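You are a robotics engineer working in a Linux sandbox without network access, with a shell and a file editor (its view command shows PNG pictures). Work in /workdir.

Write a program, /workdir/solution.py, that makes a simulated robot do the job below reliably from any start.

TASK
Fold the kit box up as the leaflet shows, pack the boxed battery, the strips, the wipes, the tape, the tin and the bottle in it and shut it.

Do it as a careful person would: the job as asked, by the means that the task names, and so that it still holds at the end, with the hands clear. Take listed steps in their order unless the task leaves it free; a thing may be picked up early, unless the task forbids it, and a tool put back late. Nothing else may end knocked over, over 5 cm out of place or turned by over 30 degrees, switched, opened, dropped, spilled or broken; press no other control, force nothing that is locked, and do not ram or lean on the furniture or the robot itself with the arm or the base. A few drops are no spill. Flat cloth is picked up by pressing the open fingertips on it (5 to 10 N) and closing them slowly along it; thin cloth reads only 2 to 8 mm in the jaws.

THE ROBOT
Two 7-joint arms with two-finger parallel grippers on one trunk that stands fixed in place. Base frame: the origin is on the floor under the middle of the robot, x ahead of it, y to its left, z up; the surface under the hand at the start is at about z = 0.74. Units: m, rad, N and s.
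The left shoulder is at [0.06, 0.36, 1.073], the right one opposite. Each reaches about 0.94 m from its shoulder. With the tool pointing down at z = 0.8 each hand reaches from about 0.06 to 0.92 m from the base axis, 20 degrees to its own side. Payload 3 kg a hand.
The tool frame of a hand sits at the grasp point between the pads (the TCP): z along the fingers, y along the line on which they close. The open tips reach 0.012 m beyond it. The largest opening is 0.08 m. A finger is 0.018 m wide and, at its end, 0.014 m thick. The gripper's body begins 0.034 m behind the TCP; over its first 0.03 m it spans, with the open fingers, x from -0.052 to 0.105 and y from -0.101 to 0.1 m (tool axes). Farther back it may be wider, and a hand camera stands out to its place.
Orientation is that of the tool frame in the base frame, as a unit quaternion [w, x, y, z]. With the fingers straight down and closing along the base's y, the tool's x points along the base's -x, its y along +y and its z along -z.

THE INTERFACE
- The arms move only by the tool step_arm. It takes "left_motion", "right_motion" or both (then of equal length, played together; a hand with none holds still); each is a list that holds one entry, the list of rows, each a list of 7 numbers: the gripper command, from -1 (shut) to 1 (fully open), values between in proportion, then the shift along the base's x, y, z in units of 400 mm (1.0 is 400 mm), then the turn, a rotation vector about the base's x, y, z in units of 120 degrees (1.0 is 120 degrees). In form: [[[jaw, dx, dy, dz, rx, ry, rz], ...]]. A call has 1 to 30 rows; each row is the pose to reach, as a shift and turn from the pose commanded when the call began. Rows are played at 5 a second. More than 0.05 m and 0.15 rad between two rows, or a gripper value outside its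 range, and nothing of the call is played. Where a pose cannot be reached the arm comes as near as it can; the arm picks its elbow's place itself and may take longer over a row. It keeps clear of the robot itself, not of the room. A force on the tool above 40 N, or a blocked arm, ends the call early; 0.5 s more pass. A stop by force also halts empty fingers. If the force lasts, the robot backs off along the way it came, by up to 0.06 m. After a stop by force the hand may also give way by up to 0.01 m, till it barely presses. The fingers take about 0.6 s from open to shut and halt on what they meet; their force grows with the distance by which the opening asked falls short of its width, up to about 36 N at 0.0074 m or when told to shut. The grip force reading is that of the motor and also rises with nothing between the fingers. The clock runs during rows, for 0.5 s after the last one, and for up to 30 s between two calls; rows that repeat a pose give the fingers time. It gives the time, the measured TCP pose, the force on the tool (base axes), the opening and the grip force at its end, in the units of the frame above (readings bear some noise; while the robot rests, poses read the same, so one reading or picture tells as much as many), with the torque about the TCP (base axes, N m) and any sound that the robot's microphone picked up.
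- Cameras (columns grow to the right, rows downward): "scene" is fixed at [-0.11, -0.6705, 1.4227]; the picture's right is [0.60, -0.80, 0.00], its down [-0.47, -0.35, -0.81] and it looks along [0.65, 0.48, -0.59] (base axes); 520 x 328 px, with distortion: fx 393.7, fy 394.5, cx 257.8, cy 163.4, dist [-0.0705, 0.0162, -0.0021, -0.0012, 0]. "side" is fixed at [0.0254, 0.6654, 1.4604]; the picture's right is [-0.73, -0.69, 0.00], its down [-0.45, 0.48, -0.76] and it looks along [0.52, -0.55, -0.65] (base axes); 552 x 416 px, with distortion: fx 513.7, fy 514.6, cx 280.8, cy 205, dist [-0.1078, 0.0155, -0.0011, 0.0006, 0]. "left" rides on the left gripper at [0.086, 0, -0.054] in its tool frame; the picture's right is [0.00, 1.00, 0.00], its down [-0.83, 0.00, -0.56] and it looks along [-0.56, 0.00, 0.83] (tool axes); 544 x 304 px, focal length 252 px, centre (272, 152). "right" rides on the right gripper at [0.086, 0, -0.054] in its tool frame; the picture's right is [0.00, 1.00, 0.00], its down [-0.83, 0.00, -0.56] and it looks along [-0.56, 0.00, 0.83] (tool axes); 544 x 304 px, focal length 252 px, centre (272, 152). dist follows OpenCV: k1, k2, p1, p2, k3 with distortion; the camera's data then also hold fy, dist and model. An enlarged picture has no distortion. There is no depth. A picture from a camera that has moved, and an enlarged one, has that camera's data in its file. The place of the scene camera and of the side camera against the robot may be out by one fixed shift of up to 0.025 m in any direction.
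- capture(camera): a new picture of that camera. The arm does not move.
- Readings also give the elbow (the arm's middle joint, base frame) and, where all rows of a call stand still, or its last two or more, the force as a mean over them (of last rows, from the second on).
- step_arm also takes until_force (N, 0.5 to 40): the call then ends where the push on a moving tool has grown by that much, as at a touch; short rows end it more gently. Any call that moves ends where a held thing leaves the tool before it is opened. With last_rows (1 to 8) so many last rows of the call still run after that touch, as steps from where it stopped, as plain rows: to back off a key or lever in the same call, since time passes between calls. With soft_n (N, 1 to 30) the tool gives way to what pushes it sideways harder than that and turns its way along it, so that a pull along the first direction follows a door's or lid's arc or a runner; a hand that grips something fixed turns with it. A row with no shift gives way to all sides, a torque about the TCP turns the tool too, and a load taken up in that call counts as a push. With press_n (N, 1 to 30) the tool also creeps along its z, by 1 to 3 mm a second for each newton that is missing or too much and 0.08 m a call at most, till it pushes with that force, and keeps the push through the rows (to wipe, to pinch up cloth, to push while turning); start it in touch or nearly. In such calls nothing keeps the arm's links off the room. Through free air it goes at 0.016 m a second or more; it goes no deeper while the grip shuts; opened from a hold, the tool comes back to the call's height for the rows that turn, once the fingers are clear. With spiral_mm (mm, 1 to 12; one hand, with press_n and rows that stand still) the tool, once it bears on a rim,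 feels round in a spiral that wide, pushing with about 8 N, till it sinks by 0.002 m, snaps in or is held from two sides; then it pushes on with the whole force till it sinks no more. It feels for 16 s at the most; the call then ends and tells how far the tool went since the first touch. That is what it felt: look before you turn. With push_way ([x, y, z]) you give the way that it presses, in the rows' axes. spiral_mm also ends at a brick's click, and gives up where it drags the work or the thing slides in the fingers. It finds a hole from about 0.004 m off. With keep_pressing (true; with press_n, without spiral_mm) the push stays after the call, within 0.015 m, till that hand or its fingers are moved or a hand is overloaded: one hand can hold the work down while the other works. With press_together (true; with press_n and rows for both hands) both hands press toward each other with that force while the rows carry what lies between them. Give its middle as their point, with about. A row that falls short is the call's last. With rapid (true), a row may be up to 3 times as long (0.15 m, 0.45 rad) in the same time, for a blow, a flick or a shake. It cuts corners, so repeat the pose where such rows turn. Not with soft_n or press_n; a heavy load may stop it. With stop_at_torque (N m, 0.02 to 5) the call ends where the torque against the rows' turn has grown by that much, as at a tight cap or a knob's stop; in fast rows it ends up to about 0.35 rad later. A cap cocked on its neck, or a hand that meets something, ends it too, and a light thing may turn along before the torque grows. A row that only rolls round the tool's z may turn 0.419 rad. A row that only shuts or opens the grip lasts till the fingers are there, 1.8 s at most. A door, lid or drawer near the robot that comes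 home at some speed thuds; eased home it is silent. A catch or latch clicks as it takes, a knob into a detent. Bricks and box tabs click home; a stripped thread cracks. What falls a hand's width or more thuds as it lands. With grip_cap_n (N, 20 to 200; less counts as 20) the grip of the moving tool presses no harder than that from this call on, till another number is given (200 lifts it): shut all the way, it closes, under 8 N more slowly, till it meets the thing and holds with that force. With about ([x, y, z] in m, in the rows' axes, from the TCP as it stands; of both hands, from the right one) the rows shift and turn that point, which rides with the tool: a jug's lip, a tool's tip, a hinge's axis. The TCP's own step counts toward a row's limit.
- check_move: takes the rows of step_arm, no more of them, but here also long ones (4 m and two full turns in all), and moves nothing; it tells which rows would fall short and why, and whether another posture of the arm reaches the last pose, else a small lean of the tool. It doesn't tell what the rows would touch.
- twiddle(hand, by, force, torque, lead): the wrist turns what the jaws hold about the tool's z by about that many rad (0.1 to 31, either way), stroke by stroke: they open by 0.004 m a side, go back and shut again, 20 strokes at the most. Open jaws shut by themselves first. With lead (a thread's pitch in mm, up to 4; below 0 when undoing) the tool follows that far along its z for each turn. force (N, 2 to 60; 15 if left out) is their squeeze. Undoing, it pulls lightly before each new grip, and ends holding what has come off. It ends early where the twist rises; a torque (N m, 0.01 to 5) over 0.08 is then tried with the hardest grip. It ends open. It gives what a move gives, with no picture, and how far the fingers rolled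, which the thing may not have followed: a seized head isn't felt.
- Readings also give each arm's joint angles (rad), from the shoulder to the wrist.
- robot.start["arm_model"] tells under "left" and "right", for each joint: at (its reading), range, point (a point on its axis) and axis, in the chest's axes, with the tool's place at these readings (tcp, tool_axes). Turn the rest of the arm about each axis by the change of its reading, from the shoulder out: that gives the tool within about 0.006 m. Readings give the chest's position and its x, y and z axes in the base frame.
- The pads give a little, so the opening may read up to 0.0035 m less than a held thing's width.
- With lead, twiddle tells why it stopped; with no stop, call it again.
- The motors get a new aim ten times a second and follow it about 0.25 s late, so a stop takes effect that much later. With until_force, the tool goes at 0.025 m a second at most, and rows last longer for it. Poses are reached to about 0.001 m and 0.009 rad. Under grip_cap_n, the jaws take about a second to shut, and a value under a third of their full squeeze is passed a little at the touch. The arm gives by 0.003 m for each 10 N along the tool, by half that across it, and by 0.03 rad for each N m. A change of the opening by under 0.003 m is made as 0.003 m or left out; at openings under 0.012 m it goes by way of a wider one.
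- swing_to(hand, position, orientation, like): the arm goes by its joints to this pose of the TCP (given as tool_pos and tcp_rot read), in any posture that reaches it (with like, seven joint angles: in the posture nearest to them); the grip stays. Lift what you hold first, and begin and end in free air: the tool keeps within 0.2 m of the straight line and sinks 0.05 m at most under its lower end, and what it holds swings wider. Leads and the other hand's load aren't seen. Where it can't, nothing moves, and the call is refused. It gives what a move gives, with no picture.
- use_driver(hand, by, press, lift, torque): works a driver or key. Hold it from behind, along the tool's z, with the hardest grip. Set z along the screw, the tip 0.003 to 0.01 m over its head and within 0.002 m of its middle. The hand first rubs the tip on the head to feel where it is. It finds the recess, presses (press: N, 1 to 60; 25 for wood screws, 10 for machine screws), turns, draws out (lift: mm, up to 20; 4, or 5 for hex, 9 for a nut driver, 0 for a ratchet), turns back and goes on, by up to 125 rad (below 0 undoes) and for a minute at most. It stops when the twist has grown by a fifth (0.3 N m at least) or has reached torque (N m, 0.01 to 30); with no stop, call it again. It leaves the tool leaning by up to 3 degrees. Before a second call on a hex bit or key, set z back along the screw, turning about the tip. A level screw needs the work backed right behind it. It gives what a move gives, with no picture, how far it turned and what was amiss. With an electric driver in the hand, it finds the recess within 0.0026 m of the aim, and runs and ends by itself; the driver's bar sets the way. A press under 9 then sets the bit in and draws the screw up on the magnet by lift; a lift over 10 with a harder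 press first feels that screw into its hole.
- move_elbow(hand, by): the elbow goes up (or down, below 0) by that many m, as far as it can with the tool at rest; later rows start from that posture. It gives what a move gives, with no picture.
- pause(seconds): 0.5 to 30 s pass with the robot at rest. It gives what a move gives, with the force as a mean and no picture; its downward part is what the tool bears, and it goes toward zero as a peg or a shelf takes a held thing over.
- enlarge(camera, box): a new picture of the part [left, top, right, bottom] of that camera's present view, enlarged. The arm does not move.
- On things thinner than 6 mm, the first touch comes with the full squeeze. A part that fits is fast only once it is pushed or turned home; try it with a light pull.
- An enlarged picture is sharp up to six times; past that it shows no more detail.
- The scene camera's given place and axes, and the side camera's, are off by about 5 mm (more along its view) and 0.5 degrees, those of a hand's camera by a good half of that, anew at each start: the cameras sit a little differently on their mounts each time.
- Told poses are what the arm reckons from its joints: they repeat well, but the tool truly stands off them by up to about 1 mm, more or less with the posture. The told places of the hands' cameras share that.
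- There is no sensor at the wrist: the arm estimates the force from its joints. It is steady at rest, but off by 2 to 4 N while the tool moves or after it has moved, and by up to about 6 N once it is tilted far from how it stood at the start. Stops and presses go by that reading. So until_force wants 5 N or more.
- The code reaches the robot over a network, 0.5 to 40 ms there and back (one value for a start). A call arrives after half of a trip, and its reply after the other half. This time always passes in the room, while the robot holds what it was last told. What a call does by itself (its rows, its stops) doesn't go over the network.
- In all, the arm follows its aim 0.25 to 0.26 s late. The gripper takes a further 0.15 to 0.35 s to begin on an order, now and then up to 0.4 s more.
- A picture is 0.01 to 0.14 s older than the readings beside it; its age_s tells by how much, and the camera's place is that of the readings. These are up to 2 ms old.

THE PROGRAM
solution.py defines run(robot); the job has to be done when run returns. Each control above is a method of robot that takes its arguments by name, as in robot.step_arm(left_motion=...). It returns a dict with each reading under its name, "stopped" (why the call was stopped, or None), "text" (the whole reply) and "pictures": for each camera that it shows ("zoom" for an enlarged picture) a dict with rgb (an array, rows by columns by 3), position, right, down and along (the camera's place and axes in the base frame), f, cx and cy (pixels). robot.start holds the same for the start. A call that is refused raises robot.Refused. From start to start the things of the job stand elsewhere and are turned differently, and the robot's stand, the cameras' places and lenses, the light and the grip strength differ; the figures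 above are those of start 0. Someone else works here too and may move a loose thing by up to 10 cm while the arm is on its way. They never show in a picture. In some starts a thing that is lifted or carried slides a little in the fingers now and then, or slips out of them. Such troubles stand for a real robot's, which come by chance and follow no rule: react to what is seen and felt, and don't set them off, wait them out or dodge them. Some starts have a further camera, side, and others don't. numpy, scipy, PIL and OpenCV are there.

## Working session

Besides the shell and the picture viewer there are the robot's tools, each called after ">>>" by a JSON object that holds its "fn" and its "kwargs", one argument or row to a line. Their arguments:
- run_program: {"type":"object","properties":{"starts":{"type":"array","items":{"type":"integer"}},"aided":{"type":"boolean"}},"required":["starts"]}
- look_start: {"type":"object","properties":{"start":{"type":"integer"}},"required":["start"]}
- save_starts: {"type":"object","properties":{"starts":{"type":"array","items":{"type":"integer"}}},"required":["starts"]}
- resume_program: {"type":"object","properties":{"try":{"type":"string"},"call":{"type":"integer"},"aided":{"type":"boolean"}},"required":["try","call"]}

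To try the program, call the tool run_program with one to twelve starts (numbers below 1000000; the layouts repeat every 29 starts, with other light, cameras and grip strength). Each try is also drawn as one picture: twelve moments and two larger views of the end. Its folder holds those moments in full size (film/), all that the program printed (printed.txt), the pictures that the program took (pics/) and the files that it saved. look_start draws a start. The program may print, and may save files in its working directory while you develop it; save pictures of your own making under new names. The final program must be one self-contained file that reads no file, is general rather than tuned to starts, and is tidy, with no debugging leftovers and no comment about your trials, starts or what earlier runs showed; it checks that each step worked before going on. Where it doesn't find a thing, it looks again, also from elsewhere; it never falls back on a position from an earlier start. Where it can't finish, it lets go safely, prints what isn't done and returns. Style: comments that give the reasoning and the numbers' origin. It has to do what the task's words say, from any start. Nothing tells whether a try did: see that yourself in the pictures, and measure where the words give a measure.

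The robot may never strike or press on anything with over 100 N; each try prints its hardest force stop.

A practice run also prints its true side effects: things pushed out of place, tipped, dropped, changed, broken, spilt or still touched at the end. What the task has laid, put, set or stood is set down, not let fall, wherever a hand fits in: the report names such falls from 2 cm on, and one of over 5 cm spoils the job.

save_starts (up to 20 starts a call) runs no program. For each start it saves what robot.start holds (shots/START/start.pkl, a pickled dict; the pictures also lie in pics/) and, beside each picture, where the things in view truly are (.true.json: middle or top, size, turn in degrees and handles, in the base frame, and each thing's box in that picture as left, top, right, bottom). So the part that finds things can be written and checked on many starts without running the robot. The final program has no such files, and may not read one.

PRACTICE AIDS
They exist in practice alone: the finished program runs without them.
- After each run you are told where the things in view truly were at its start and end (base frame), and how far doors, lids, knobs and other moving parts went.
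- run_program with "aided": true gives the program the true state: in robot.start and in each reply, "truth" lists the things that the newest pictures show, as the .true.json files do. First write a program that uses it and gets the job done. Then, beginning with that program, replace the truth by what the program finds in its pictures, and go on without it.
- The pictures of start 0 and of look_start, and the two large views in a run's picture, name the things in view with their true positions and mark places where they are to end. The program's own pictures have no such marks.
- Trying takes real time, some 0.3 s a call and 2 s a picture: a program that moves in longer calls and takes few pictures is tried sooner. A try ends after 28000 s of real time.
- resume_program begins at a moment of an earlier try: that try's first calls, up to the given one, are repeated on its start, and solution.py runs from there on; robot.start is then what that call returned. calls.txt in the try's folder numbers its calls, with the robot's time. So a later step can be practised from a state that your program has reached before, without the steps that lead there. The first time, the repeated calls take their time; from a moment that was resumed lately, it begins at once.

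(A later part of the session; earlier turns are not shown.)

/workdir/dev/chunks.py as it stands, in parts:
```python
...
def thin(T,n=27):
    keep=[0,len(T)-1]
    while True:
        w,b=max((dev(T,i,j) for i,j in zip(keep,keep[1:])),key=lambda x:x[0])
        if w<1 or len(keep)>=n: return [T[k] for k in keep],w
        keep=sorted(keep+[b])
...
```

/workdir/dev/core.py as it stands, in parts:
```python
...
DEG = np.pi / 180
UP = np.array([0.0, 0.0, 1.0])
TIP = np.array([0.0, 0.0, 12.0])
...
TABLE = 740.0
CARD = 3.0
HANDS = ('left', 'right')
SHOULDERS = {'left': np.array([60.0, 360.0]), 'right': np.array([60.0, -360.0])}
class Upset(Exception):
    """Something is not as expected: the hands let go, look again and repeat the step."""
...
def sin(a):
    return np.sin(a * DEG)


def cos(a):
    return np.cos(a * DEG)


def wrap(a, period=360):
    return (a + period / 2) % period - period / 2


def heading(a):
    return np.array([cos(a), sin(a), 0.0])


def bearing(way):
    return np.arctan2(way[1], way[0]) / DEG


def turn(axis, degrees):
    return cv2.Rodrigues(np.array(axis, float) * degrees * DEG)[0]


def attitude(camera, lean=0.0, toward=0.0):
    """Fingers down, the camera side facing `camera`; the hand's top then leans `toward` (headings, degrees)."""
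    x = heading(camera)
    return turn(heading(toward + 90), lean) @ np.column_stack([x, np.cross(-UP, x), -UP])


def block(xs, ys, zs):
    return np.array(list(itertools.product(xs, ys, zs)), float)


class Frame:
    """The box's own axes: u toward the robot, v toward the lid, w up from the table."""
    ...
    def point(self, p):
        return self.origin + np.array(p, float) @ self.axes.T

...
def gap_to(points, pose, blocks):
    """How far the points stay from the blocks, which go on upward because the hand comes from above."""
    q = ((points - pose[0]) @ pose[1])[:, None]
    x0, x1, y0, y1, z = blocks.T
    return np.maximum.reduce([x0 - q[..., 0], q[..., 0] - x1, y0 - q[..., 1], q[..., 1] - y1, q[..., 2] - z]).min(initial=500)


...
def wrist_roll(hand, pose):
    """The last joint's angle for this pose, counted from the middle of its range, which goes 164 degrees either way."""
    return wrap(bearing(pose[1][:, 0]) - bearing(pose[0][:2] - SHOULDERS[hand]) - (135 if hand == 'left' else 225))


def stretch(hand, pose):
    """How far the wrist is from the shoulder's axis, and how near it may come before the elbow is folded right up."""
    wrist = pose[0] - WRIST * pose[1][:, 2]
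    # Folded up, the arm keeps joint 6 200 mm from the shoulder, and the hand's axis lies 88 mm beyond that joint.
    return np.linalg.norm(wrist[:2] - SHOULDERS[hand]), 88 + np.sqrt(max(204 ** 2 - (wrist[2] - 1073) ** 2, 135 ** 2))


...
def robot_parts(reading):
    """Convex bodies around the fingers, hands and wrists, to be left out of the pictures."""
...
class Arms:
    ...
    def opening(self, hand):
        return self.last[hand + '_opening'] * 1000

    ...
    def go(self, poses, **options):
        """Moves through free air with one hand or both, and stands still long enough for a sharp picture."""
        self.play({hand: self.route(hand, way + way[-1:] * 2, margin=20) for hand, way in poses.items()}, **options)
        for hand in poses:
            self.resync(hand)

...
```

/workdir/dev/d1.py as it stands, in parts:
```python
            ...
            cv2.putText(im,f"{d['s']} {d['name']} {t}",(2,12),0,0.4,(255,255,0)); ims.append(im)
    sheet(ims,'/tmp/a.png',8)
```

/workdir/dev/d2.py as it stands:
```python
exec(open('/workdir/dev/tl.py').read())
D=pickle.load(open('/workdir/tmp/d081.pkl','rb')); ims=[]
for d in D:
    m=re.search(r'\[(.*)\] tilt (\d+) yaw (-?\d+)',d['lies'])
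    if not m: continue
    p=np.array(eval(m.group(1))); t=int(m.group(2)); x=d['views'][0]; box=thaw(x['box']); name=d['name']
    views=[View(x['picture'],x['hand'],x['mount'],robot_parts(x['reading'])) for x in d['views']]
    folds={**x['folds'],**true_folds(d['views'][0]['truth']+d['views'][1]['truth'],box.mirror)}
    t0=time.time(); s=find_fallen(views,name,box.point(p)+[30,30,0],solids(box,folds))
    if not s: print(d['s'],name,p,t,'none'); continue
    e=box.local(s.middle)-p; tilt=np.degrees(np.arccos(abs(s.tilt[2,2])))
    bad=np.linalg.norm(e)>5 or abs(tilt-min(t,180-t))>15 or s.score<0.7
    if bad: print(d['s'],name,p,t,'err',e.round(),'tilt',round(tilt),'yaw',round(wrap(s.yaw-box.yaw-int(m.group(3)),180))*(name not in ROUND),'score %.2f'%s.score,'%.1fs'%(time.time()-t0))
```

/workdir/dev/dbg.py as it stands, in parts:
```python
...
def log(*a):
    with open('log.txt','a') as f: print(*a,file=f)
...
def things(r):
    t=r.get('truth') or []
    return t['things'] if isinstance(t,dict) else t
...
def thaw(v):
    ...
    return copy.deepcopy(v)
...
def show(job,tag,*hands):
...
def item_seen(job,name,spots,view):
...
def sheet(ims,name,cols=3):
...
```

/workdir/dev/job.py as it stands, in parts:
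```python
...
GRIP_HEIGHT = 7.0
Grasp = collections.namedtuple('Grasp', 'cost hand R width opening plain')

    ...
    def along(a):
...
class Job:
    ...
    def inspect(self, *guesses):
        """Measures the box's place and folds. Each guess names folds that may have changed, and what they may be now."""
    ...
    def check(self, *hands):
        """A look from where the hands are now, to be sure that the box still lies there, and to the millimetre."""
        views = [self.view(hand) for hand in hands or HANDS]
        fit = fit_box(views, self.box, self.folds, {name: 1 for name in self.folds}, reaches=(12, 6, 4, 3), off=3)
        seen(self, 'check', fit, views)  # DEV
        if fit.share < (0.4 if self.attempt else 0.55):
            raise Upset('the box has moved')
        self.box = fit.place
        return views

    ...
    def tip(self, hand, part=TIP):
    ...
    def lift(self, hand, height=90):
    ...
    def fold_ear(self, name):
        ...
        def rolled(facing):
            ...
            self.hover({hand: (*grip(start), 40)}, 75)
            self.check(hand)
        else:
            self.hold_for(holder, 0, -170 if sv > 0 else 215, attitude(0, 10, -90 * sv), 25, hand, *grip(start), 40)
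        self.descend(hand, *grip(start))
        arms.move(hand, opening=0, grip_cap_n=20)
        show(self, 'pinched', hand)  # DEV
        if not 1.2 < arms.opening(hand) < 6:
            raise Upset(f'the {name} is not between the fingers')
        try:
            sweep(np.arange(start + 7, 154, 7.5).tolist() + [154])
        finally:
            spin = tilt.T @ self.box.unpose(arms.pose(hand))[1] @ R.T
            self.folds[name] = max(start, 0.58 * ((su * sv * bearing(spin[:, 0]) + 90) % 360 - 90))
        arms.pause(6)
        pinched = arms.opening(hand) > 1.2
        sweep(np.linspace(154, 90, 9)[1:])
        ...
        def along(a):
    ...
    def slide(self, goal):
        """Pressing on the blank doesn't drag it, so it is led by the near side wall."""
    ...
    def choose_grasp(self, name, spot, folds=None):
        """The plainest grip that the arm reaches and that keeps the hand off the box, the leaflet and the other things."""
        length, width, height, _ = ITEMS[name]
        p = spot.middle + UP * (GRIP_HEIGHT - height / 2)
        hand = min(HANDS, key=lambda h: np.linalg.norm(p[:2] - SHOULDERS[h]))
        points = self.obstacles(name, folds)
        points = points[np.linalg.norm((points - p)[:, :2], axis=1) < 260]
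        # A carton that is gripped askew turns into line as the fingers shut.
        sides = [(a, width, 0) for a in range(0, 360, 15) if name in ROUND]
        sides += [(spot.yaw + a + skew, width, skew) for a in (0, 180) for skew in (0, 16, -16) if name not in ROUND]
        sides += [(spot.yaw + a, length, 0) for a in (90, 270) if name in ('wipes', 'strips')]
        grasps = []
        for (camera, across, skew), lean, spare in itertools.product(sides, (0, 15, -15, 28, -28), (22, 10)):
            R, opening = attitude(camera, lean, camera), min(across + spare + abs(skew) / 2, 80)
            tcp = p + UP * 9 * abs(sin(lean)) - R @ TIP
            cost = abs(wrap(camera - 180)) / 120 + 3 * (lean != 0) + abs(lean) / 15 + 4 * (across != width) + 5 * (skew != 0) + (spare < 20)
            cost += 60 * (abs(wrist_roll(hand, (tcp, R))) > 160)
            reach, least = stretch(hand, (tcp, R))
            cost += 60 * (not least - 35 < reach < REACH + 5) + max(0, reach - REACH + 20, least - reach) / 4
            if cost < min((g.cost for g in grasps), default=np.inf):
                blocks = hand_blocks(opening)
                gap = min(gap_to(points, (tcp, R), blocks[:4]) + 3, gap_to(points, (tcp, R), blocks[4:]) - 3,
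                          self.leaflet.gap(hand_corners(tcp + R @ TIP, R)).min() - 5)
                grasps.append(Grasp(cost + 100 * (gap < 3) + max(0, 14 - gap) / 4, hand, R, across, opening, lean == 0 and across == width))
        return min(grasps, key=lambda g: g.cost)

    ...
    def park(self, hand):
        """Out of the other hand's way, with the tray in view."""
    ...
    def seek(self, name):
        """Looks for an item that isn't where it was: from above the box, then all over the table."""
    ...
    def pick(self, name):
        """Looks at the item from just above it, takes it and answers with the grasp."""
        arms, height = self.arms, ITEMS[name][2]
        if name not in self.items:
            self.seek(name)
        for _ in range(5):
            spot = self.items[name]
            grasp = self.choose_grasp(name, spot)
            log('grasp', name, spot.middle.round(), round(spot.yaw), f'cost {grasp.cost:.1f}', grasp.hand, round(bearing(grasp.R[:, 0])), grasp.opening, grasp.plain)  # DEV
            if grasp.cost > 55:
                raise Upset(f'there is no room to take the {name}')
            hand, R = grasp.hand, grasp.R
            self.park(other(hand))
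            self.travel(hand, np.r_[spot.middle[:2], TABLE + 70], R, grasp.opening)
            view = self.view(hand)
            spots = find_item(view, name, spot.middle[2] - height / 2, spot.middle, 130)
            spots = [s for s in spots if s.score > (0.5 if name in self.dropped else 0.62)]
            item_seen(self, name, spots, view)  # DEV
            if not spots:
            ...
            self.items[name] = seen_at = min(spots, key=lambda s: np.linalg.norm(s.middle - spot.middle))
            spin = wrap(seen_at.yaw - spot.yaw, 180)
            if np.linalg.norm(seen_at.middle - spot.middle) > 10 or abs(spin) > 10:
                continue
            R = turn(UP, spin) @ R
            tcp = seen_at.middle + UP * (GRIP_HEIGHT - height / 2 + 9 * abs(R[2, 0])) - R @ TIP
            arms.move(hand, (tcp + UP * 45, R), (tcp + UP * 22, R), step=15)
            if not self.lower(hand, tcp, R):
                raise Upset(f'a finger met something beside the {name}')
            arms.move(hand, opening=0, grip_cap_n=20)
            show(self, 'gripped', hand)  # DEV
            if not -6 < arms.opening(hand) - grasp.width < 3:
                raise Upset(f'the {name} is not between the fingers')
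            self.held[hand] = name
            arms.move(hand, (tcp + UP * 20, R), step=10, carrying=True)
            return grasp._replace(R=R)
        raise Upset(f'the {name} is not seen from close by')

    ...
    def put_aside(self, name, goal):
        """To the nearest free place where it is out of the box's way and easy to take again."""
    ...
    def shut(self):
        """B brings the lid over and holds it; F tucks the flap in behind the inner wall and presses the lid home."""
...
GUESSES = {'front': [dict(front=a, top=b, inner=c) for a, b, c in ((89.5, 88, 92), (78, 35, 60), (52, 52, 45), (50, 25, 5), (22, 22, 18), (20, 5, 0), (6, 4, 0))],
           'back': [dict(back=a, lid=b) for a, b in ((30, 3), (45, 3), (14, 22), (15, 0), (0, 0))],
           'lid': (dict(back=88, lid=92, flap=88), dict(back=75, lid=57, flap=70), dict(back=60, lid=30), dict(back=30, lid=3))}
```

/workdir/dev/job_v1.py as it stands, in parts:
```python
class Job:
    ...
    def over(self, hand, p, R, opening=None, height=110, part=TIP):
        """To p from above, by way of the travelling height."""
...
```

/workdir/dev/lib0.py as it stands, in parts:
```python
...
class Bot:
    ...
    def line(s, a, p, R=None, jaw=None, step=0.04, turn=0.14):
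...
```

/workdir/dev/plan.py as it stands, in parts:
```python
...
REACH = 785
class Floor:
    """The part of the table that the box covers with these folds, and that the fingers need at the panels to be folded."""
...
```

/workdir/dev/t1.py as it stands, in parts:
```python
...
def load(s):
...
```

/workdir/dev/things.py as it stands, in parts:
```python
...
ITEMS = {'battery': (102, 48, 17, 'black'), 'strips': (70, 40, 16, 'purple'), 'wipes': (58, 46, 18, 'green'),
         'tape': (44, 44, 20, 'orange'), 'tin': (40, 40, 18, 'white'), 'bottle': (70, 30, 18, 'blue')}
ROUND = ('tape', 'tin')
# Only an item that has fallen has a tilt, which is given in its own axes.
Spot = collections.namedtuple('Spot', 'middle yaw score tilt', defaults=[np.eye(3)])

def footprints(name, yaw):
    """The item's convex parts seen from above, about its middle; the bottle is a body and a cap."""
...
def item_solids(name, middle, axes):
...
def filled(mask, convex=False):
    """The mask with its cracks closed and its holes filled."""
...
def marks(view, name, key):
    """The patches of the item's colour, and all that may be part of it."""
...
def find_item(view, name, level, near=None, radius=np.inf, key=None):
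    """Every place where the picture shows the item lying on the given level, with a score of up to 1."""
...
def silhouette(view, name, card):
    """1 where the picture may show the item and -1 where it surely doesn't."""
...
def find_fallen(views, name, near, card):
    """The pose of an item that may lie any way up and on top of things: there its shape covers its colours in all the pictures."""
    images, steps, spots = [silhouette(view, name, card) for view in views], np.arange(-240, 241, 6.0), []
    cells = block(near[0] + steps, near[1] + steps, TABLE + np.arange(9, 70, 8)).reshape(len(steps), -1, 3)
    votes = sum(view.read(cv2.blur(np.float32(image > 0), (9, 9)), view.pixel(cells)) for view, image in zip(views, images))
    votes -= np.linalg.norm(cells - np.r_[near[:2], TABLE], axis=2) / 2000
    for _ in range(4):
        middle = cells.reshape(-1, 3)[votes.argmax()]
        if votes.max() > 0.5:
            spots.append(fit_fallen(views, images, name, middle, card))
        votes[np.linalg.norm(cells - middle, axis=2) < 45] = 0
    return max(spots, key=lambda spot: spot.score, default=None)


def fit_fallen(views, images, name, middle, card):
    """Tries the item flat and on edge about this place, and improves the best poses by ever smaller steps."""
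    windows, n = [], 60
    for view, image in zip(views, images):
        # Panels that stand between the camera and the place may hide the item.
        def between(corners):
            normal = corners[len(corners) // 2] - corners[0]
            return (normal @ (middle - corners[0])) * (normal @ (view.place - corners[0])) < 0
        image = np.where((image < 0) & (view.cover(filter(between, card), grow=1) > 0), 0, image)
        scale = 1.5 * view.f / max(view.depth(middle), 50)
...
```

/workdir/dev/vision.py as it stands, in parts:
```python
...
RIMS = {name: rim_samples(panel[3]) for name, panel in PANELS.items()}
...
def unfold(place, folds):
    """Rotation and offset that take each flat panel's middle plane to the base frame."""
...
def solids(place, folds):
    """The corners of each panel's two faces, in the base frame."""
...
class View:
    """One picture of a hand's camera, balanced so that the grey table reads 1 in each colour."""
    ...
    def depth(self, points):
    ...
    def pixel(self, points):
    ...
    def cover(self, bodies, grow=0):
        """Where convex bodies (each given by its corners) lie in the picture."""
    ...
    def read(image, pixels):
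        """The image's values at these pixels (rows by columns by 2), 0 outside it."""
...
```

```bash
cd /workdir; cat > dev/d3.py <<'E'
exec(open('/workdir/dev/tl.py').read())
D=pickle.load(open('/workdir/tmp/d081.pkl','rb')); ims=[]
want=[a.split(':') for a in sys.argv[1:]]
for d in D:
    if [d['s'],d['name']] not in want: continue
    m=re.search(r'\[(.*)\] tilt (\d+) yaw (-?\d+)',d['lies'])
    p=np.array(eval(m.group(1))); t=int(m.group(2)); x=d['views'][0]; box=thaw(x['box']); name=d['name']
    views=[View(x['picture'],x['hand'],x['mount'],robot_parts(x['reading'])) for x in d['views']]
    card=solids(box,x['folds']); P=box.point(p)
    for v in views:
        c=v.pixel(P); k=3
        def crop(im): return cv2.resize(cv2.getRectSubPix(im,(61,61),tuple(map(float,c))),None,fx=k,fy=k,interpolation=cv2.INTER_CUBIC)
        a=crop(np.uint8(np.clip(v.rgb*130,0,255))); b=crop(np.uint8(np.dstack([silhouette(v,name,card)*100+120]*3)))
        for part in item_solids(name,P,turn(UP,box.yaw+int(m.group(3)))):
            for im in(a,b): cv2.polylines(im,[cv2.convexHull(np.int32(((v.pixel(part)-c+30.5)*k-.5)*8))],True,(255,0,0),1,cv2.LINE_AA,3)
        cv2.putText(a,f"{d['s']} {name} {t}",(2,12),0,0.4,(255,255,0)); ims+=[a,b]
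sheet(ims,'/tmp/a.png',8)
E
python3 dev/d3.py 377:tape 378:tape 380:tin 382:tin 383:tin 383:bottle 381:battery 381:bottle 384:tin 392:tin 386:tin 395:tin 384:bottle 392:tape
```

```text
(no output)
```

View /tmp/a.png

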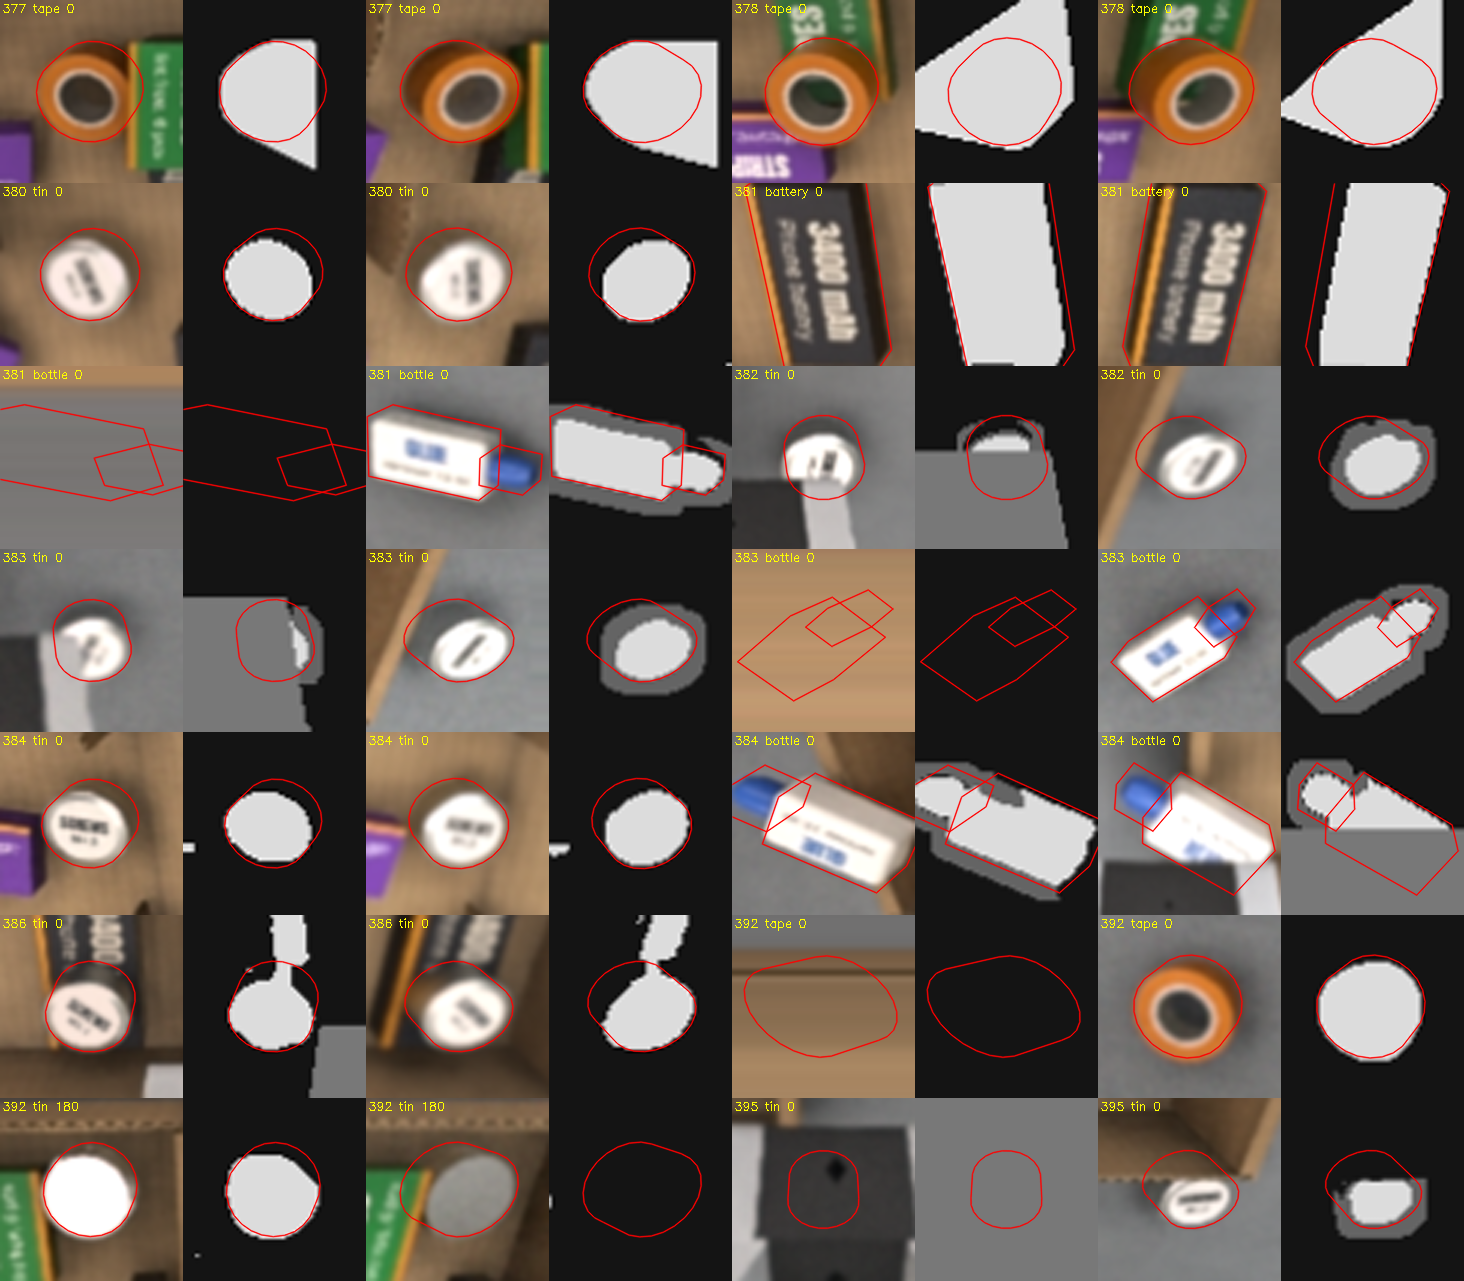

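```bash
cd /workdir; python3 dev/p.py <<'E'
@@ core
def other(hand):
...
def hand_corners(p, R):
==
def other(hand):
    return HANDS[hand == 'left']


def nearest_hand(p):
    return min(HANDS, key=lambda hand: np.linalg.norm(p[:2] - SHOULDERS[hand]))


def hand_blocks(opening):
    """The hand as blocks (x range, y range, lowest z) in tool axes: the fingers, which thicken upward, and then
    the body, the plug box, the camera and the wrist."""
    gap = opening / 2
    fingers = [(-9, 9, *sorted((s * gap, s * (gap + thick))), z) for s in (1, -1) for thick, z in ((14, 12), (20, -10), (27, -22))]
    return np.array(fingers + [(-31, 31, -101, 101, -34), (-54, -30, -16, 16, -47), (30, 105, -16, 16, -50), (-55, 55, -55, 55, -115)])


@@ things
# Only an item that has fallen has a tilt, which is given in its own axes.
Spot = collections.namedtuple('Spot', 'middle yaw score tilt', defaults=[np.eye(3)])
==
# Only an item that has fallen has a tilt, which is a rotation in its own axes.
Spot = collections.namedtuple('Spot', 'middle yaw score tilt', defaults=[None])


def item_axes(spot):
    """The ways of the item's length, width and height."""
    return turn(UP, spot.yaw) @ (np.eye(3) if spot.tilt is None else spot.tilt)
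@@ things
def item_solids(name, middle, axes):
...
def colours(view):
==
def item_points(name, spot):
    """Points all over the item's top, closer together than a finger is thick."""
    length, width, height, _ = ITEMS[name]
    points = block(*[np.linspace(-size / 2, size / 2, size // 10 + 2) for size in (length, width)], (0,))
    if name in ROUND:
        points /= np.maximum(np.linalg.norm(points, axis=1, keepdims=True) * 2 / width, 1)
    return points @ item_axes(spot).T + spot.middle + UP * height / 2


@@ things
def agree(views, name, levels, possible):
...
def silhouette(view, name, card):
==
def agree(views, name, level, possible):
    """Where the pictures agree that the item lies: look-alikes on another level shift from view to view."""
    spots = [(spot, view) for view in views for spot in find_item(view, name, level) if spot.score > 0.45 and possible(spot.middle)]
    best = (-1, None)
    for spot, _ in spots:
        group = [(other, view) for other, view in spots if np.linalg.norm(other.middle - spot.middle) < 14]
        weight = sum(other.score - 0.55 - np.linalg.norm(other.middle - spot.middle) / 150 for other, _ in group)
        if weight > best[0] and any(other.score > 0.7 for other, _ in group):
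            best = weight, max(group, key=lambda g: g[0].score - np.linalg.norm(g[0].middle - g[1].place) / 2000)[0]
    return best[1]


@@ things
def silhouette(view, name, card):
...
# ---------------------------------------------------------------- the room
==
def silhouette(view, name, card):
    """1 where the picture shows the item's colours, -1 where it doesn't, and 0 where the robot is in the way."""
    has, (seeds, whole) = colours(view), marks(view, name, ITEMS[name][3])
    if name == 'tape':
        # The cartons' stripes are of the same orange, but thin.
        whole = cv2.morphologyEx(filled(has['orange'] | has['glare'] & ~has['white']), cv2.MORPH_OPEN, np.ones((5, 5), np.uint8))
    elif name in ('tin', 'bottle'):
        # Against card, their tops stand out even where they are only grey.
        grey = (np.ptp(view.rgb, axis=2) < 0.22 * view.light) & (view.light > 0.8)
        whole = filled(whole | grey & cv2.erode(view.cover(card), np.ones((5, 5), np.uint8)))
    else:
        whole = (whole | (view.light < 0.3) * (name == 'battery')) & cv2.dilate(seeds, np.ones((11, 11), np.uint8))
    return np.where(whole, 1, -1) * view.free


def find_fallen(views, name, near, card, possible):
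    """The pose of an item that may lie any way up and on top of things: there its shape covers its colours in all the pictures."""
    images, steps, spots = [silhouette(view, name, card) for view in views], np.arange(-360, 361, 6.0), []
    cells = block(near[0] + steps, near[1] + steps, TABLE + np.arange(9, 75, 8)).reshape(len(steps), -1, 3)
    votes = sum(view.read(cv2.blur(np.float32(image > 0), (9, 9)), view.pixel(cells)) for view, image in zip(views, images))
    votes = votes * possible(cells) - np.linalg.norm(cells - np.r_[near[:2], TABLE], axis=2) / 1000
    for _ in range(5):
        middle = cells.reshape(-1, 3)[votes.argmax()]
        if votes.max() > 0.5:
            spots.append(fit_fallen(views, images, name, middle, card))
        votes[np.linalg.norm(cells - middle, axis=2) < 45] = 0
    return max(spots, key=lambda spot: spot.score - np.linalg.norm(spot.middle - near) / 1500, default=None)


def fit_fallen(views, images, name, middle, card):
    """Tries the item flat and on edge about this place, and improves the best poses by ever smaller steps."""
    windows, n, half = [], 60, UP * ITEMS[name][2] / 2
    for view, image in zip(views, images):
        def between(corners):
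            normal = corners[len(corners) // 2] - corners[0]
            return (normal @ (middle - corners[0])) * (normal @ (view.place - corners[0])) < 0

        # Panels between the camera and the place may hide the item. The window has 1.5 mm to the pixel.
        image = np.where((image < 0) & (view.cover(filter(between, card), grow=1) > 0), 0, image)
        scale = 1.5 * view.f / max(view.depth(middle), 50)
        corner = view.pixel(middle) - n * scale
        windows.append((view, corner, scale, view.read(image, corner + scale * np.stack(np.meshgrid(*[np.arange(2 * n + 1)] * 2), -1))))
    # The tin's side mirrors its surroundings, and the bottle's is grey below its middle.
    parts = [np.vstack([part + half * {'tin': 0.8, 'bottle': 0}.get(name, -1), part + half]) for part in footprints(name, 0)]
    body = np.vstack([part + half * s for part in footprints(name, 0) for s in (1, -1)])

    def shapes(p, R):
        for view, corner, scale, image in windows:
            shape = np.zeros(image.shape, np.uint8)
            for part in parts:
                cv2.fillConvexPoly(shape, cv2.convexHull(np.int32((view.pixel(part @ R.T + p) - corner) / scale * 16)), 1, shift=4)
            yield shape, image

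    def rated(p, R):
        # Nothing sinks into the table. Where the pictures leave it open, the item is taken to lie low and flat.
        R = R if R[2, 2] >= 0 else R @ turn([1, 0, 0], 180)
        foot, tilt = p[2] + (body @ R[2]).min() - TABLE, np.hypot(*R[2, :2])
        return sum(np.vdot(shape, image) for shape, image in shapes(p, R)) - max(2 * foot, -40 * foot) - 60 * tilt, p, R

    def improved(pose, step):
        for move in [*np.eye(6) * step, *np.eye(6) * -step] * 2:
            pose = max(pose, rated(pose[1] + move[:3], turn(move[3:], 2.5) @ pose[2]), key=lambda r: r[0])
        return pose

    poses = [rated(middle, turn(UP, yaw) @ turn([1, 0, 0], roll)) for roll in (0, 80) for yaw in range(0, 360, 45)]
    for step, kept in ((10, 16), (6, 8), (4, 4), (2.5, 3), (1.5, 2), (0.8, 1)):
        poses = sorted([improved(pose, step) for pose in poses[:kept]], key=lambda r: -r[0])
    _, p, R = poses[0]
    # Like a flat item's, the score sets the inside against the surroundings; a shape that is mostly hidden counts for less.
    inside = np.concatenate([image[shape > 0] for shape, image in shapes(p, R)])
    around = np.concatenate([image[cv2.dilate(shape, np.ones((9, 9), np.uint8)) > shape] for shape, image in shapes(p, R)])
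    score = (inside.sum() / max(abs(inside).sum(), 0.3 * len(inside), 1) - around.sum() / max(abs(around).sum(), 1)) / 2
    return Spot(p, bearing(R[:, 0]), score, turn(UP, -bearing(R[:, 0])) @ R)


@@ plan
def item_points(name, spot):
...
def slide_way(start, goal, share):
==
def box_points(place, folds):
    """Points along all the panels' rims, and all over the back wall and the lid."""
    frames = unfold(place, folds)
    faces = [(name, block(range(-95, 96, 10), range(*vs, 10), (0,))) for name, vs in (('back', (95, 139)), ('lid', (145, 307)))]
    return np.vstack([points @ frames[name][0].T + frames[name][1] for name, points in [(n, RIMS[n][0]) for n in frames] + faces])


@@ job
Grasp = collections.namedtuple('Grasp', 'cost hand R width opening plain')
==
# `rise` is the fingertips' height over the item's middle. A plain grasp is upright and across the item's width.
Grasp = collections.namedtuple('Grasp', 'cost hand R rise width opening plain')
# A pose that costs more than this is out of the arm's reach, or the hand would meet something.
TOO_DEAR = 55
@@ job
    def find_items(self, views, names, radius=np.inf):
...
    def stand_back(self):
==
    def find_items(self, views, names, radius=np.inf):
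        """Notes where the pictures show these items lying flat; answers with those that they don't show."""
        missing = []
        for name in names:
            def possible(p):
                return self.could_lie(p) and (name not in self.items or np.linalg.norm(p - self.items[name].middle) < radius)

            spot = agree(views, name, TABLE + CARD * (name in self.done), possible)
            if spot:
                level = TABLE + CARD * (abs(self.box.local(spot.middle)[:2]) < (106, 89)).all()
                self.items[name] = spot._replace(middle=np.r_[spot.middle[:2], level + ITEMS[name][2] / 2])
            else:
                missing.append(name)
        return missing

    def could_lie(self, p):
        """On the table and not on the leaflet; higher than on edge only on the box."""
        borne = (p[..., 2] < TABLE + 36) | (abs(self.box.local(p)[..., :2] - (0, 100)) < (130, 215)).all(-1)
        return borne & (p[..., 0] - self.edge[0] - self.edge[1] * p[..., 1] > -10) & (self.leaflet.gap(p) > 10)

    def loose(self):
        return {name: spot for name, spot in self.items.items() if name not in self.done and not self.in_tray(name)}

    def in_tray(self, name):
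        return 'front' in self.done and (abs(self.box.local(self.items[name].middle)[:2]) < (106, 89)).all()

    def settle(self, place):
        """Notes the box's new place; what lies in it has gone along."""
        for name, spot in self.items.items():
            if self.in_tray(name):
                self.items[name] = spot._replace(middle=place.point(self.box.local(spot.middle)), yaw=spot.yaw + place.yaw - self.box.yaw)
        self.box = place

@@ job
                self.box = fit.place
                self.folds.update({name: fit.folds[name] for name in unsure})
==
                self.settle(fit.place)
                self.folds.update({name: fit.folds[name] for name in unsure})
@@ job
            raise Upset('the box has moved')
        self.box = fit.place
==
            raise Upset('the box has moved')
        self.settle(fit.place)
@@ job
                raised = {**self.folds, 'back': 33}
                blocked += [name for name, spot in self.loose().items() if self.choose_grasp(name, spot, raised).cost > 50]
==
                raised = box_points(self.box, {**self.folds, 'back': 33})
                blocked += [name for name, spot in self.loose().items() if self.choose_grasp(name, spot, raised).cost > TOO_DEAR]
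@@ job
 if 'back' in self.done else [109, 50, 22])
==
 if 'back' in self.folds else [109, 50, 22])
@@ job
            self.box = min(places, key=lambda place: np.linalg.norm(place.pose(p, R)[0] - arms.pose(hand)[0]))
==
            self.settle(min(places, key=lambda place: np.linalg.norm(place.pose(p, R)[0] - arms.pose(hand)[0])))
@@ job
    def obstacles(self, but, folds=None):
...
    def travel(self, hand, p, R, opening=None):
==
    def obstacles(self, but, card=None):
        """Points on everything but that item; `card` stands for the box's, if it is thought of as lying otherwise."""
        others = [item_points(name, spot) for name, spot in self.items.items() if name != but]
        return np.vstack([box_points(self.box, self.folds) if card is None else card, self.clutter, *others])

    def strain(self, hand, tips, R, opening, points):
        """What a pose costs for being near the end of the arm's reach, or near the points or the leaflet."""
        pose, blocks = (tips - R @ TIP, R), hand_blocks(opening)
        reach, least = stretch(hand, pose)
        cost = 60 * (abs(wrist_roll(hand, pose)) > 160 or not least - 35 < reach < REACH + 5) + max(0, reach - REACH + 20, least - reach) / 4
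        # The fingers may graze, as they feel their way down; the body has to keep 6 mm off.
        gap = min(gap_to(points, pose, blocks[:-4]) + 3, gap_to(points, pose, blocks[-4:]) - 3,
                  self.leaflet.gap(hand_corners(tips, R)).min() - 5)
        return cost + 100 * (gap < 3) + max(0, 14 - gap) / 4

    def choose_grasp(self, name, spot, card=None):
        """The plainest grip that the arm reaches and that keeps the hand off the box, the leaflet and the other things."""
        length, width, height, _ = ITEMS[name]
        hand, axes, points = nearest_hand(spot.middle), item_axes(spot), self.obstacles(name, card)
        points = points[np.linalg.norm((points - spot.middle)[:, :2], axis=1) < 260]
        # Camera's heading, width, and how far the faces are out of line. Up to the 29 degrees that friction bears,
        # an item turns into line as the fingers shut.
        if name in ROUND:
            sides = [(a, width, abs(np.arcsin(heading(a + 90) @ axes[:, 2] * 0.999)) / DEG) for a in range(0, 360, 15)]
        else:
            sides = [(bearing(axes[:, k]) + a + skew, size, np.hypot(skew, np.arcsin(axes[2, k] * 0.999) / DEG))
                     for k, size, skews in [(1, width, (0, 16, -16))] + [(0, length, (0,))] * (name in ('wipes', 'strips'))
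                     for a in (90, 270) for skew in skews]
        grasps, best = [], None
        for (camera, across, skew), lean, spare, shallow in itertools.product(sides, (0, 15, -15, 28, -28), (22, 10, 5),
                                                                             (0,) if spot.tilt is None else (0, 5)):
            cost = abs(wrap(camera - 180)) / 120 + 3 * (lean != 0) + abs(lean) / 15 + 4 * (across != width) + skew / 3 + 60 * (skew > 38)
            cost += {22: 0, 10: 1, 5: 4}[spare] + shallow / 2
            grasps.append(Grasp(cost, hand, attitude(camera, lean, camera), GRIP_HEIGHT - height / 2 + 9 * abs(sin(lean)) + shallow,
                                across, min(across + spare + skew / 2, 80), lean == 0 and across == width))
        for grasp in sorted(grasps, key=lambda g: g.cost):
            if best and grasp.cost >= best.cost:
                break
            cost = grasp.cost + self.strain(hand, spot.middle + UP * grasp.rise, grasp.R, grasp.opening, points)
            best = grasp._replace(cost=cost) if not best or cost < best.cost else best
        return best

@@ job
        blocks = np.vstack([hand_blocks(arms.opening(hand) if name else 80)] + [(-55, 55, -36, 36, 22)] * bool(name))
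==
        # A flat item hangs 10 mm below the fingertips at most, a tilted one 30.
        load = [(-55, 55, -36, 36, 22 if self.items[name].tilt is None else 42)] if name else []
        blocks = np.vstack([hand_blocks(arms.opening(hand) if name else 80), *load])
@@ job
            for tip[2] in TABLE + np.arange(45 if name else 70, 330, 8):
==
            for tip[2] in TABLE + np.arange(load[0][4] + 23 if name else 70, 330, 8):
@@ job
    def pick(self, name):
...
    def lower(self, hand, tcp, R, slack=2.0):
==
    def approach(self, name):
        """Goes to just above the item and answers with the grasp, once a look from there has confirmed it."""
        for _ in range(5):
            spot = self.items[name]
            grasp = self.choose_grasp(name, spot)
            log('grasp', name, spot.middle.round(), round(spot.yaw), f'cost {grasp.cost:.1f}', grasp.hand, round(bearing(grasp.R[:, 0])), round(grasp.opening), round(grasp.rise, 1), grasp.plain)  # DEV
            if grasp.cost > TOO_DEAR:
                raise Upset(f'there is no room to take the {name}')
            self.park(other(grasp.hand))
            self.travel(grasp.hand, spot.middle + UP * 61, grasp.R, grasp.opening)
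            if spot.tilt is not None:
                return grasp
            view = self.view(grasp.hand)
            spots = [s for s in find_item(view, name, spot.middle[2] - ITEMS[name][2] / 2, spot.middle, 130) if s.score > 0.6]
            item_seen(self, name, spots, view)  # DEV
            if not spots:
                self.seek(name)
                continue
            self.items[name] = seen_at = min(spots, key=lambda s: np.linalg.norm(s.middle - spot.middle))
            spin = wrap(seen_at.yaw - spot.yaw, 180) * (name not in ROUND)
            if np.linalg.norm(seen_at.middle - spot.middle) < 10 and abs(spin) < 10:
                return grasp._replace(R=turn(UP, spin) @ grasp.R)
        raise Upset(f'the {name} is not seen from close by')

    def pick(self, name):
        arms, grasp = self.arms, self.approach(name)
        hand, R, spot = grasp.hand, grasp.R, self.items[name]
        # A fallen item's pose is less sure, and it may be caught askew.
        tcp, unsure = spot.middle + UP * grasp.rise - R @ TIP, 5 * (spot.tilt is not None)
        arms.move(hand, (tcp + UP * 45, R), (tcp + UP * (22 + 3 * unsure), R), step=15)
        if not self.lower(hand, tcp, R, 2 + unsure):
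            raise Upset(f'a finger met something beside the {name}')
        arms.move(hand, opening=0, grip_cap_n=20)
        show(self, 'gripped', hand)  # DEV
        if not -6 < arms.opening(hand) - grasp.width < 3 + unsure:
            raise Upset(f'the {name} is not between the fingers')
        self.held[hand] = name
        arms.move(hand, (tcp + UP * 20, R), step=10, carrying=True)
        return grasp

@@ job
        arms, hand, height = self.arms, grasp.hand, ITEMS[name][2]
        self.travel(hand, np.r_[middle[:2], TABLE + 72], R)
...
        arms.move(hand, (np.r_[tcp[:2], arms.aim[hand][0][2]], R), carrying=True)
==
        arms, hand, height, tilted = self.arms, grasp.hand, ITEMS[name][2], self.items[name].tilt is not None
        self.travel(hand, np.r_[middle[:2], TABLE + 72], R)
        if middle[2] - height / 2 > TABLE + 1:
            local = self.box.local(middle)
            self.check()
            middle = self.box.point(local)
        tcp = middle + UP * grasp.rise - R @ TIP
@@ job
        if not self.lower(hand, tcp, R, 24 if self.attempt > 2 else 14):
==
        if not self.lower(hand, tcp, R, 35 if tilted else 24 if self.attempt > 2 else 14):
@@ job
        self.dropped.discard(name)
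==
        if not tilted:
            self.dropped.discard(name)
@@ job
        hand = self.choose_grasp(name, spot).hand
==
        grasp = self.choose_grasp(name, spot)
@@ job
 - SHOULDERS[hand], axis=1) < REACH) & (self.leaflet.gap(places) > 40)]
==
 - SHOULDERS[grasp.hand], axis=1) < REACH) & (self.leaflet.gap(places) > 40)]
@@ job
        best, raised = (55, None, None), {**self.folds, 'back': max(33, self.folds.get('back', 0))}
==
        if not grasp.plain:
            # The hand won't stand as it does when it takes the item again, so its body needs room all round.
            costs += np.maximum(115 - Floor(self.folds).gap(self.box.local(places)), 0) / 5
        best, raised = (TOO_DEAR, None, None), box_points(self.box, {**self.folds, 'back': max(33, self.folds.get('back', 0))})
@@ job
    def in_place(self, name):
==
    # ------------------------------------------------------------ after a fall

    def locate(self, name):
        """Looks from four sides at the place where an item was lost, and again if it shows up elsewhere."""
        for _ in range(4):
            near = self.items[name].middle
            hand = nearest_hand(near)
            # The camera looks 34 degrees back under the hand. The headings are spread over the wrist's range.
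            cameras = -wrist_roll(hand, (near, attitude(0))) + np.array([-125, -42, 42, 125])
            for height in (max(self.top() + 40, 170), 280):
                places = near[:2] - SHOULDERS[hand] + [heading(a)[:2] * (0.67 * height - 40) for a in cameras]
                places = SHOULDERS[hand] + places / np.maximum(np.linalg.norm(places, axis=1, keepdims=True) / (REACH - 20), 1)
                stations = [(np.r_[p, TABLE + height], attitude(a)) for p, a in zip(places, cameras)]
                if all(self.leaflet.gap(hand_corners(*station)).min() > 30 for station in stations):
                    break
            self.park(other(hand))
            (q, Q), views = self.arms.aim[hand], []
            self.arms.go({hand: [(np.r_[q[:2], max(q[2], TABLE + height + 12)], Q)]})
            for p, R in stations[::1 if self.arms.rolled(hand) < 0 else -1]:
                self.arms.go({hand: [(p - R @ TIP, R, 0)]})
                views.append(self.view(hand))
            self.find_items(views, [packed for packed in self.done if packed in ITEMS], 40)
            spot = find_fallen(views, name, near, solids(self.box, self.folds), self.could_lie)
            fallen_seen(self, name, spot)  # DEV
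            if not spot or spot.score < 0.55:
                self.seek(name)
                continue
            self.items[name] = spot
            if np.linalg.norm((spot.middle - near)[:2]) < 70:
                return spot
        raise Upset(f'the {name} is not seen from close by')

    def uncover(self, name):
        """Slides the box away from an item under its lid or against a wall, if that helps. The flat blank took that room."""
        spot = self.items[name]
        u, v, _ = self.box.local(spot.middle)
        way = np.array([-np.sign(u), 0, 0] if abs(u) > 125 and v > -89 else [0, -np.sign(v), 0])
        for far in np.arange(30, 211 if way[1] < 0 else 71, 20):
            place = Frame(*self.box.point(way * far)[:2], self.box.yaw, self.box.mirror)
            if self.choose_grasp(name, spot._replace(tilt=None), box_points(place, self.folds)).cost < 12:
                log('  uncover', way * far)  # DEV
                self.slide(place)
                self.inspect(*GUESSES['back'] * ('back' in self.folds))
                return True
        return False

    def drag(self, name):
        """A fingertip on its top draws an item to where it can be taken; one that stands on edge tips over."""
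        spot, (length, width, height, _) = self.items[name], ITEMS[name]
        hand, axes, points = nearest_hand(spot.middle), item_axes(spot), self.obstacles(name)
        half = np.min(np.array([length, width, height]) / 2 / np.maximum(abs(axes[2]), 0.01))
        top, on_edge = spot.middle + UP * half, axes[2, 2] < 0.6
        shifts = [heading(bearing(axes[:, 2])) * far for far in (35, -35)] if on_edge else [
            heading(a) * far for a in range(0, 360, 30) for far in (5, 10, 20, 35)]

        def cost(shift):
            moved = spot._replace(middle=spot.middle + shift - UP * (half - height / 2), tilt=None if on_edge else spot.tilt)
            own = np.array([[-length / 2, length / 2, -width / 2, width / 2, height / 2 - 4]]) * (0.85 if name in ROUND else 1)
            jammed = max(0, -gap_to(points, (moved.middle, attitude(spot.yaw)), own))
            return np.linalg.norm(shift) / 10 + (200 + jammed if jammed > 3 else self.choose_grasp(name, moved).cost)

        shift = min(shifts, key=cost)
        strain, R = min(((max(self.strain(hand, p, attitude(a), 0, points) for p in (top, top + shift)), attitude(a))
                         for a in range(0, 360, 30)), key=lambda s: s[0])
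        log('  drag', (shift @ self.box.axes).round(), round(cost(shift)), 'strain', round(strain), on_edge)  # DEV
        if strain > TOO_DEAR:
            raise Upset(f'there is no room to get at the {name}')
        self.travel(hand, top + UP * 50, R, 0)
        self.arms.move(hand, (top + UP * 15 - R @ TIP, R), step=10)
        self.lower(hand, top - UP * 6 - R @ TIP, R)
        show(self, 'on top', hand)  # DEV
        self.arms.move(hand, (self.arms.aim[hand][0] + shift - UP * 2, R), step=4, may_stop=True)
        show(self, 'dragged', hand)  # DEV
        self.lift(hand)

    def recover(self, name):
        """Works on a fallen item until it lies flat on the table, to be taken and set down like any other."""
        for _ in range(6):
            spot, lying = self.locate(name), TABLE + ITEMS[name][2] / 2
            free, level = self.choose_grasp(name, spot).cost < TOO_DEAR, spot.tilt[2, 2]
            outside = (abs(self.box.local(spot.middle)[:2] - (0, 30)) > (106, 120)).any() and spot.middle[2] < TABLE + 36
            if outside and not free and self.uncover(name):
                continue
            if not free or level < 0.6:
                self.drag(name)
            elif level < cos(20) or spot.middle[2] > lying + 7 or Floor(self.folds).gap(self.box.local(spot.middle)) < 10:
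                self.put_aside(name, self.box)
            else:
                self.items[name] = Spot(np.r_[spot.middle[:2], lying], spot.yaw, spot.score)
                return
        raise Upset(f'the {name} cannot be taken where it has fallen')

    # ------------------------------------------------------------ packing

    def in_place(self, name):
@@ job
        # What has fallen into the box is taken up again and set down.
...
        if not grasp.plain:
            self.put_aside(name, self.box)
==
        grasp = self.choose_grasp(name, self.items[name])
        if self.in_place(name) or grasp.cost > TOO_DEAR and self.in_tray(name):
            return
@@ job
 hand_blocks(0)[4:]) < 3))[1], 5)
==
 hand_blocks(0)[-4:]) < 3))[1], 5)
@@ job
                self.travel(hand, np.r_[p[:2], TABLE + 72], R)
                self.lower(hand, p + UP * 9 * abs(R[2, 0]) - R @ TIP, R)
            elif name:
                del self.items[name]
==
                self.travel(hand, p + UP * 65, R)
                self.lower(hand, p + UP * 9 * abs(R[2, 0]) - R @ TIP, R)
            elif name:
                self.items[name] = Spot(np.r_[arms.pose(hand)[0][:2], TABLE + 10], 0, 0)
@@ job
        elif self.attempt and name != 'lid':
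            self.inspect(*GUESSES.get(name, ()))
==
        elif self.attempt and name != 'lid':
            # A thing that has fallen on the lid may have knocked it down.
            self.inspect(*GUESSES.get('back' if name in ITEMS else name, ()))
        for fallen in sorted(self.dropped) * bool(self.attempt):
            if self.attempt < 5 or not self.in_tray(fallen):
                self.recover(fallen)
        if name in ITEMS and self.folds['back'] + self.folds['lid'] < 20:
            self.done.remove('back')
            raise Upset('the back wall has been knocked down')
E
cat >> dev/dbg.py <<'E'
def fallen_seen(job,name,spot):
    x=job.robot.known.get('boxed battery' if name=='battery' else name)
    t=f"true {job.box.local(np.array(x['centre'])*1000).round().tolist()} tilt {x['tilt']} (#{x['n']})" if x else ''
    if not spot: return log(f'#{job.robot.n} FALLEN',name,'none',t)
    e=(spot.middle-np.array(x['centre'])*1000)@job.box.axes if x else job.box.local(spot.middle)
    log(f'#{job.robot.n} FALLEN',name,f'score {spot.score:.2f} err',e.round().tolist(),'tilt',round(np.degrees(np.arccos(min(1,spot.tilt[2,2])))),'yaw',round(wrap(spot.yaw-x['yaw'],180)) if x and name not in ROUND else '',t)
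E
sed -i 's/solids(box,folds))$/solids(box,folds),lambda c:1)/' dev/d2.py; python3 dev/d2.py
```

```text
377 tin [-94. -48.  39.] 75 err [-35. 130.  76.] tilt 84 yaw 0 score 0.52 0.3s
377 bottle [  0. 122.  27.] 23 err [-2.  2. -6.] tilt 13 yaw 5 score 0.88 0.4s
378 tin [  38. -166.    9.] 180 err [-3.  3. 14.] tilt 55 yaw 0 score 0.86 0.3s
378 bottle [ -5. 280.   9.] 180 err [-148. -133.   76.] tilt 71 yaw -35 score 0.71 0.4s
380 bottle [-26. 226.  13.] 179 err [  69. -174.   -3.] tilt 3 yaw -10 score 0.53 0.5s
381 battery [-29.  19.  11.] 0 err [1. 2. 4.] tilt 21 yaw -2 score 0.91 0.3s
381 tin [59. 49. 20.] 30 err [-0. -0. -5.] tilt 4 yaw 0 score 0.86 0.4s
381 bottle [  40. -330.    9.] 0 err [ 5.  8. 10.] tilt 23 yaw 8 score 0.89 0.5s
382 tape [ 13. 360.  10.] 0 err [ 4. -3.  3.] tilt 6 yaw 0 score 0.91 0.2s
382 tin [ -79. -161.    9.] 0 err [-66. 162.  92.] tilt 72 yaw 0 score 0.43 0.4s
382 bottle [-53. 344.   9.] 0 err [-117. -263.   62.] tilt 15 yaw 84 score 0.49 0.5s
383 tape [152. 458.  10.] 0 err [ 1. -6.  9.] tilt 28 yaw 0 score 0.95 0.2s
383 tin [ -93. -166.    9.] 0 err [-67. 151.  42.] tilt 51 yaw 0 score 0.42 0.4s
383 bottle [-63. 402.   9.] 0 err [ -56. -282.   74.] tilt 53 yaw -22 score 0.29 0.4s
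384 tape [  61. -298.   10.] 0 err [ 2.  7. 10.] tilt 27 yaw 0 score 0.89 0.3s
384 bottle [-41. -91.  62.] 0 err [-0. -2. -5.] tilt 13 yaw -9 score 0.83 0.4s
386 wipes [  69. -128.   23.] 90 err [2. 2. 5.] tilt 89 yaw 0 score 0.92 0.3s
386 bottle [ 18. 372.   9.] 0 err [-193. -289.   56.] tilt 23 yaw 45 score 0.70 0.5s
388 battery [-81. -80.  62.] 4 err [ -5.  -8. -11.] tilt 29 yaw -22 score 0.82 0.3s
390 strips [-284.  331.    8.] 0 err [ 55. -34.  26.] tilt 49 yaw -10 score 0.94 0.3s
390 tin [ 43. -33.  22.] 37 err [-0.  3. -4.] tilt 26 yaw 0 score 0.77 0.4s
392 battery [-28. -64.  27.] 90 err [-0. -9.  2.] tilt 62 yaw -5 score 0.78 0.3s
392 strips [-86. 378.   8.] 0 err [ 4. -2.  8.] tilt 9 yaw -5 score 0.94 0.3s
392 tape [ 56. 353.  10.] 0 err [ 0. -2.  9.] tilt 27 yaw 0 score 0.92 0.2s
395 tin [-156. -107.    9.] 0 err [-48. 132.  32.] tilt 45 yaw 0 score 0.39 0.4s
395 bottle [ 2. 91. 27.] 7 err [-4. -1. -4.] tilt 29 yaw -4 score 0.86 0.4s
```

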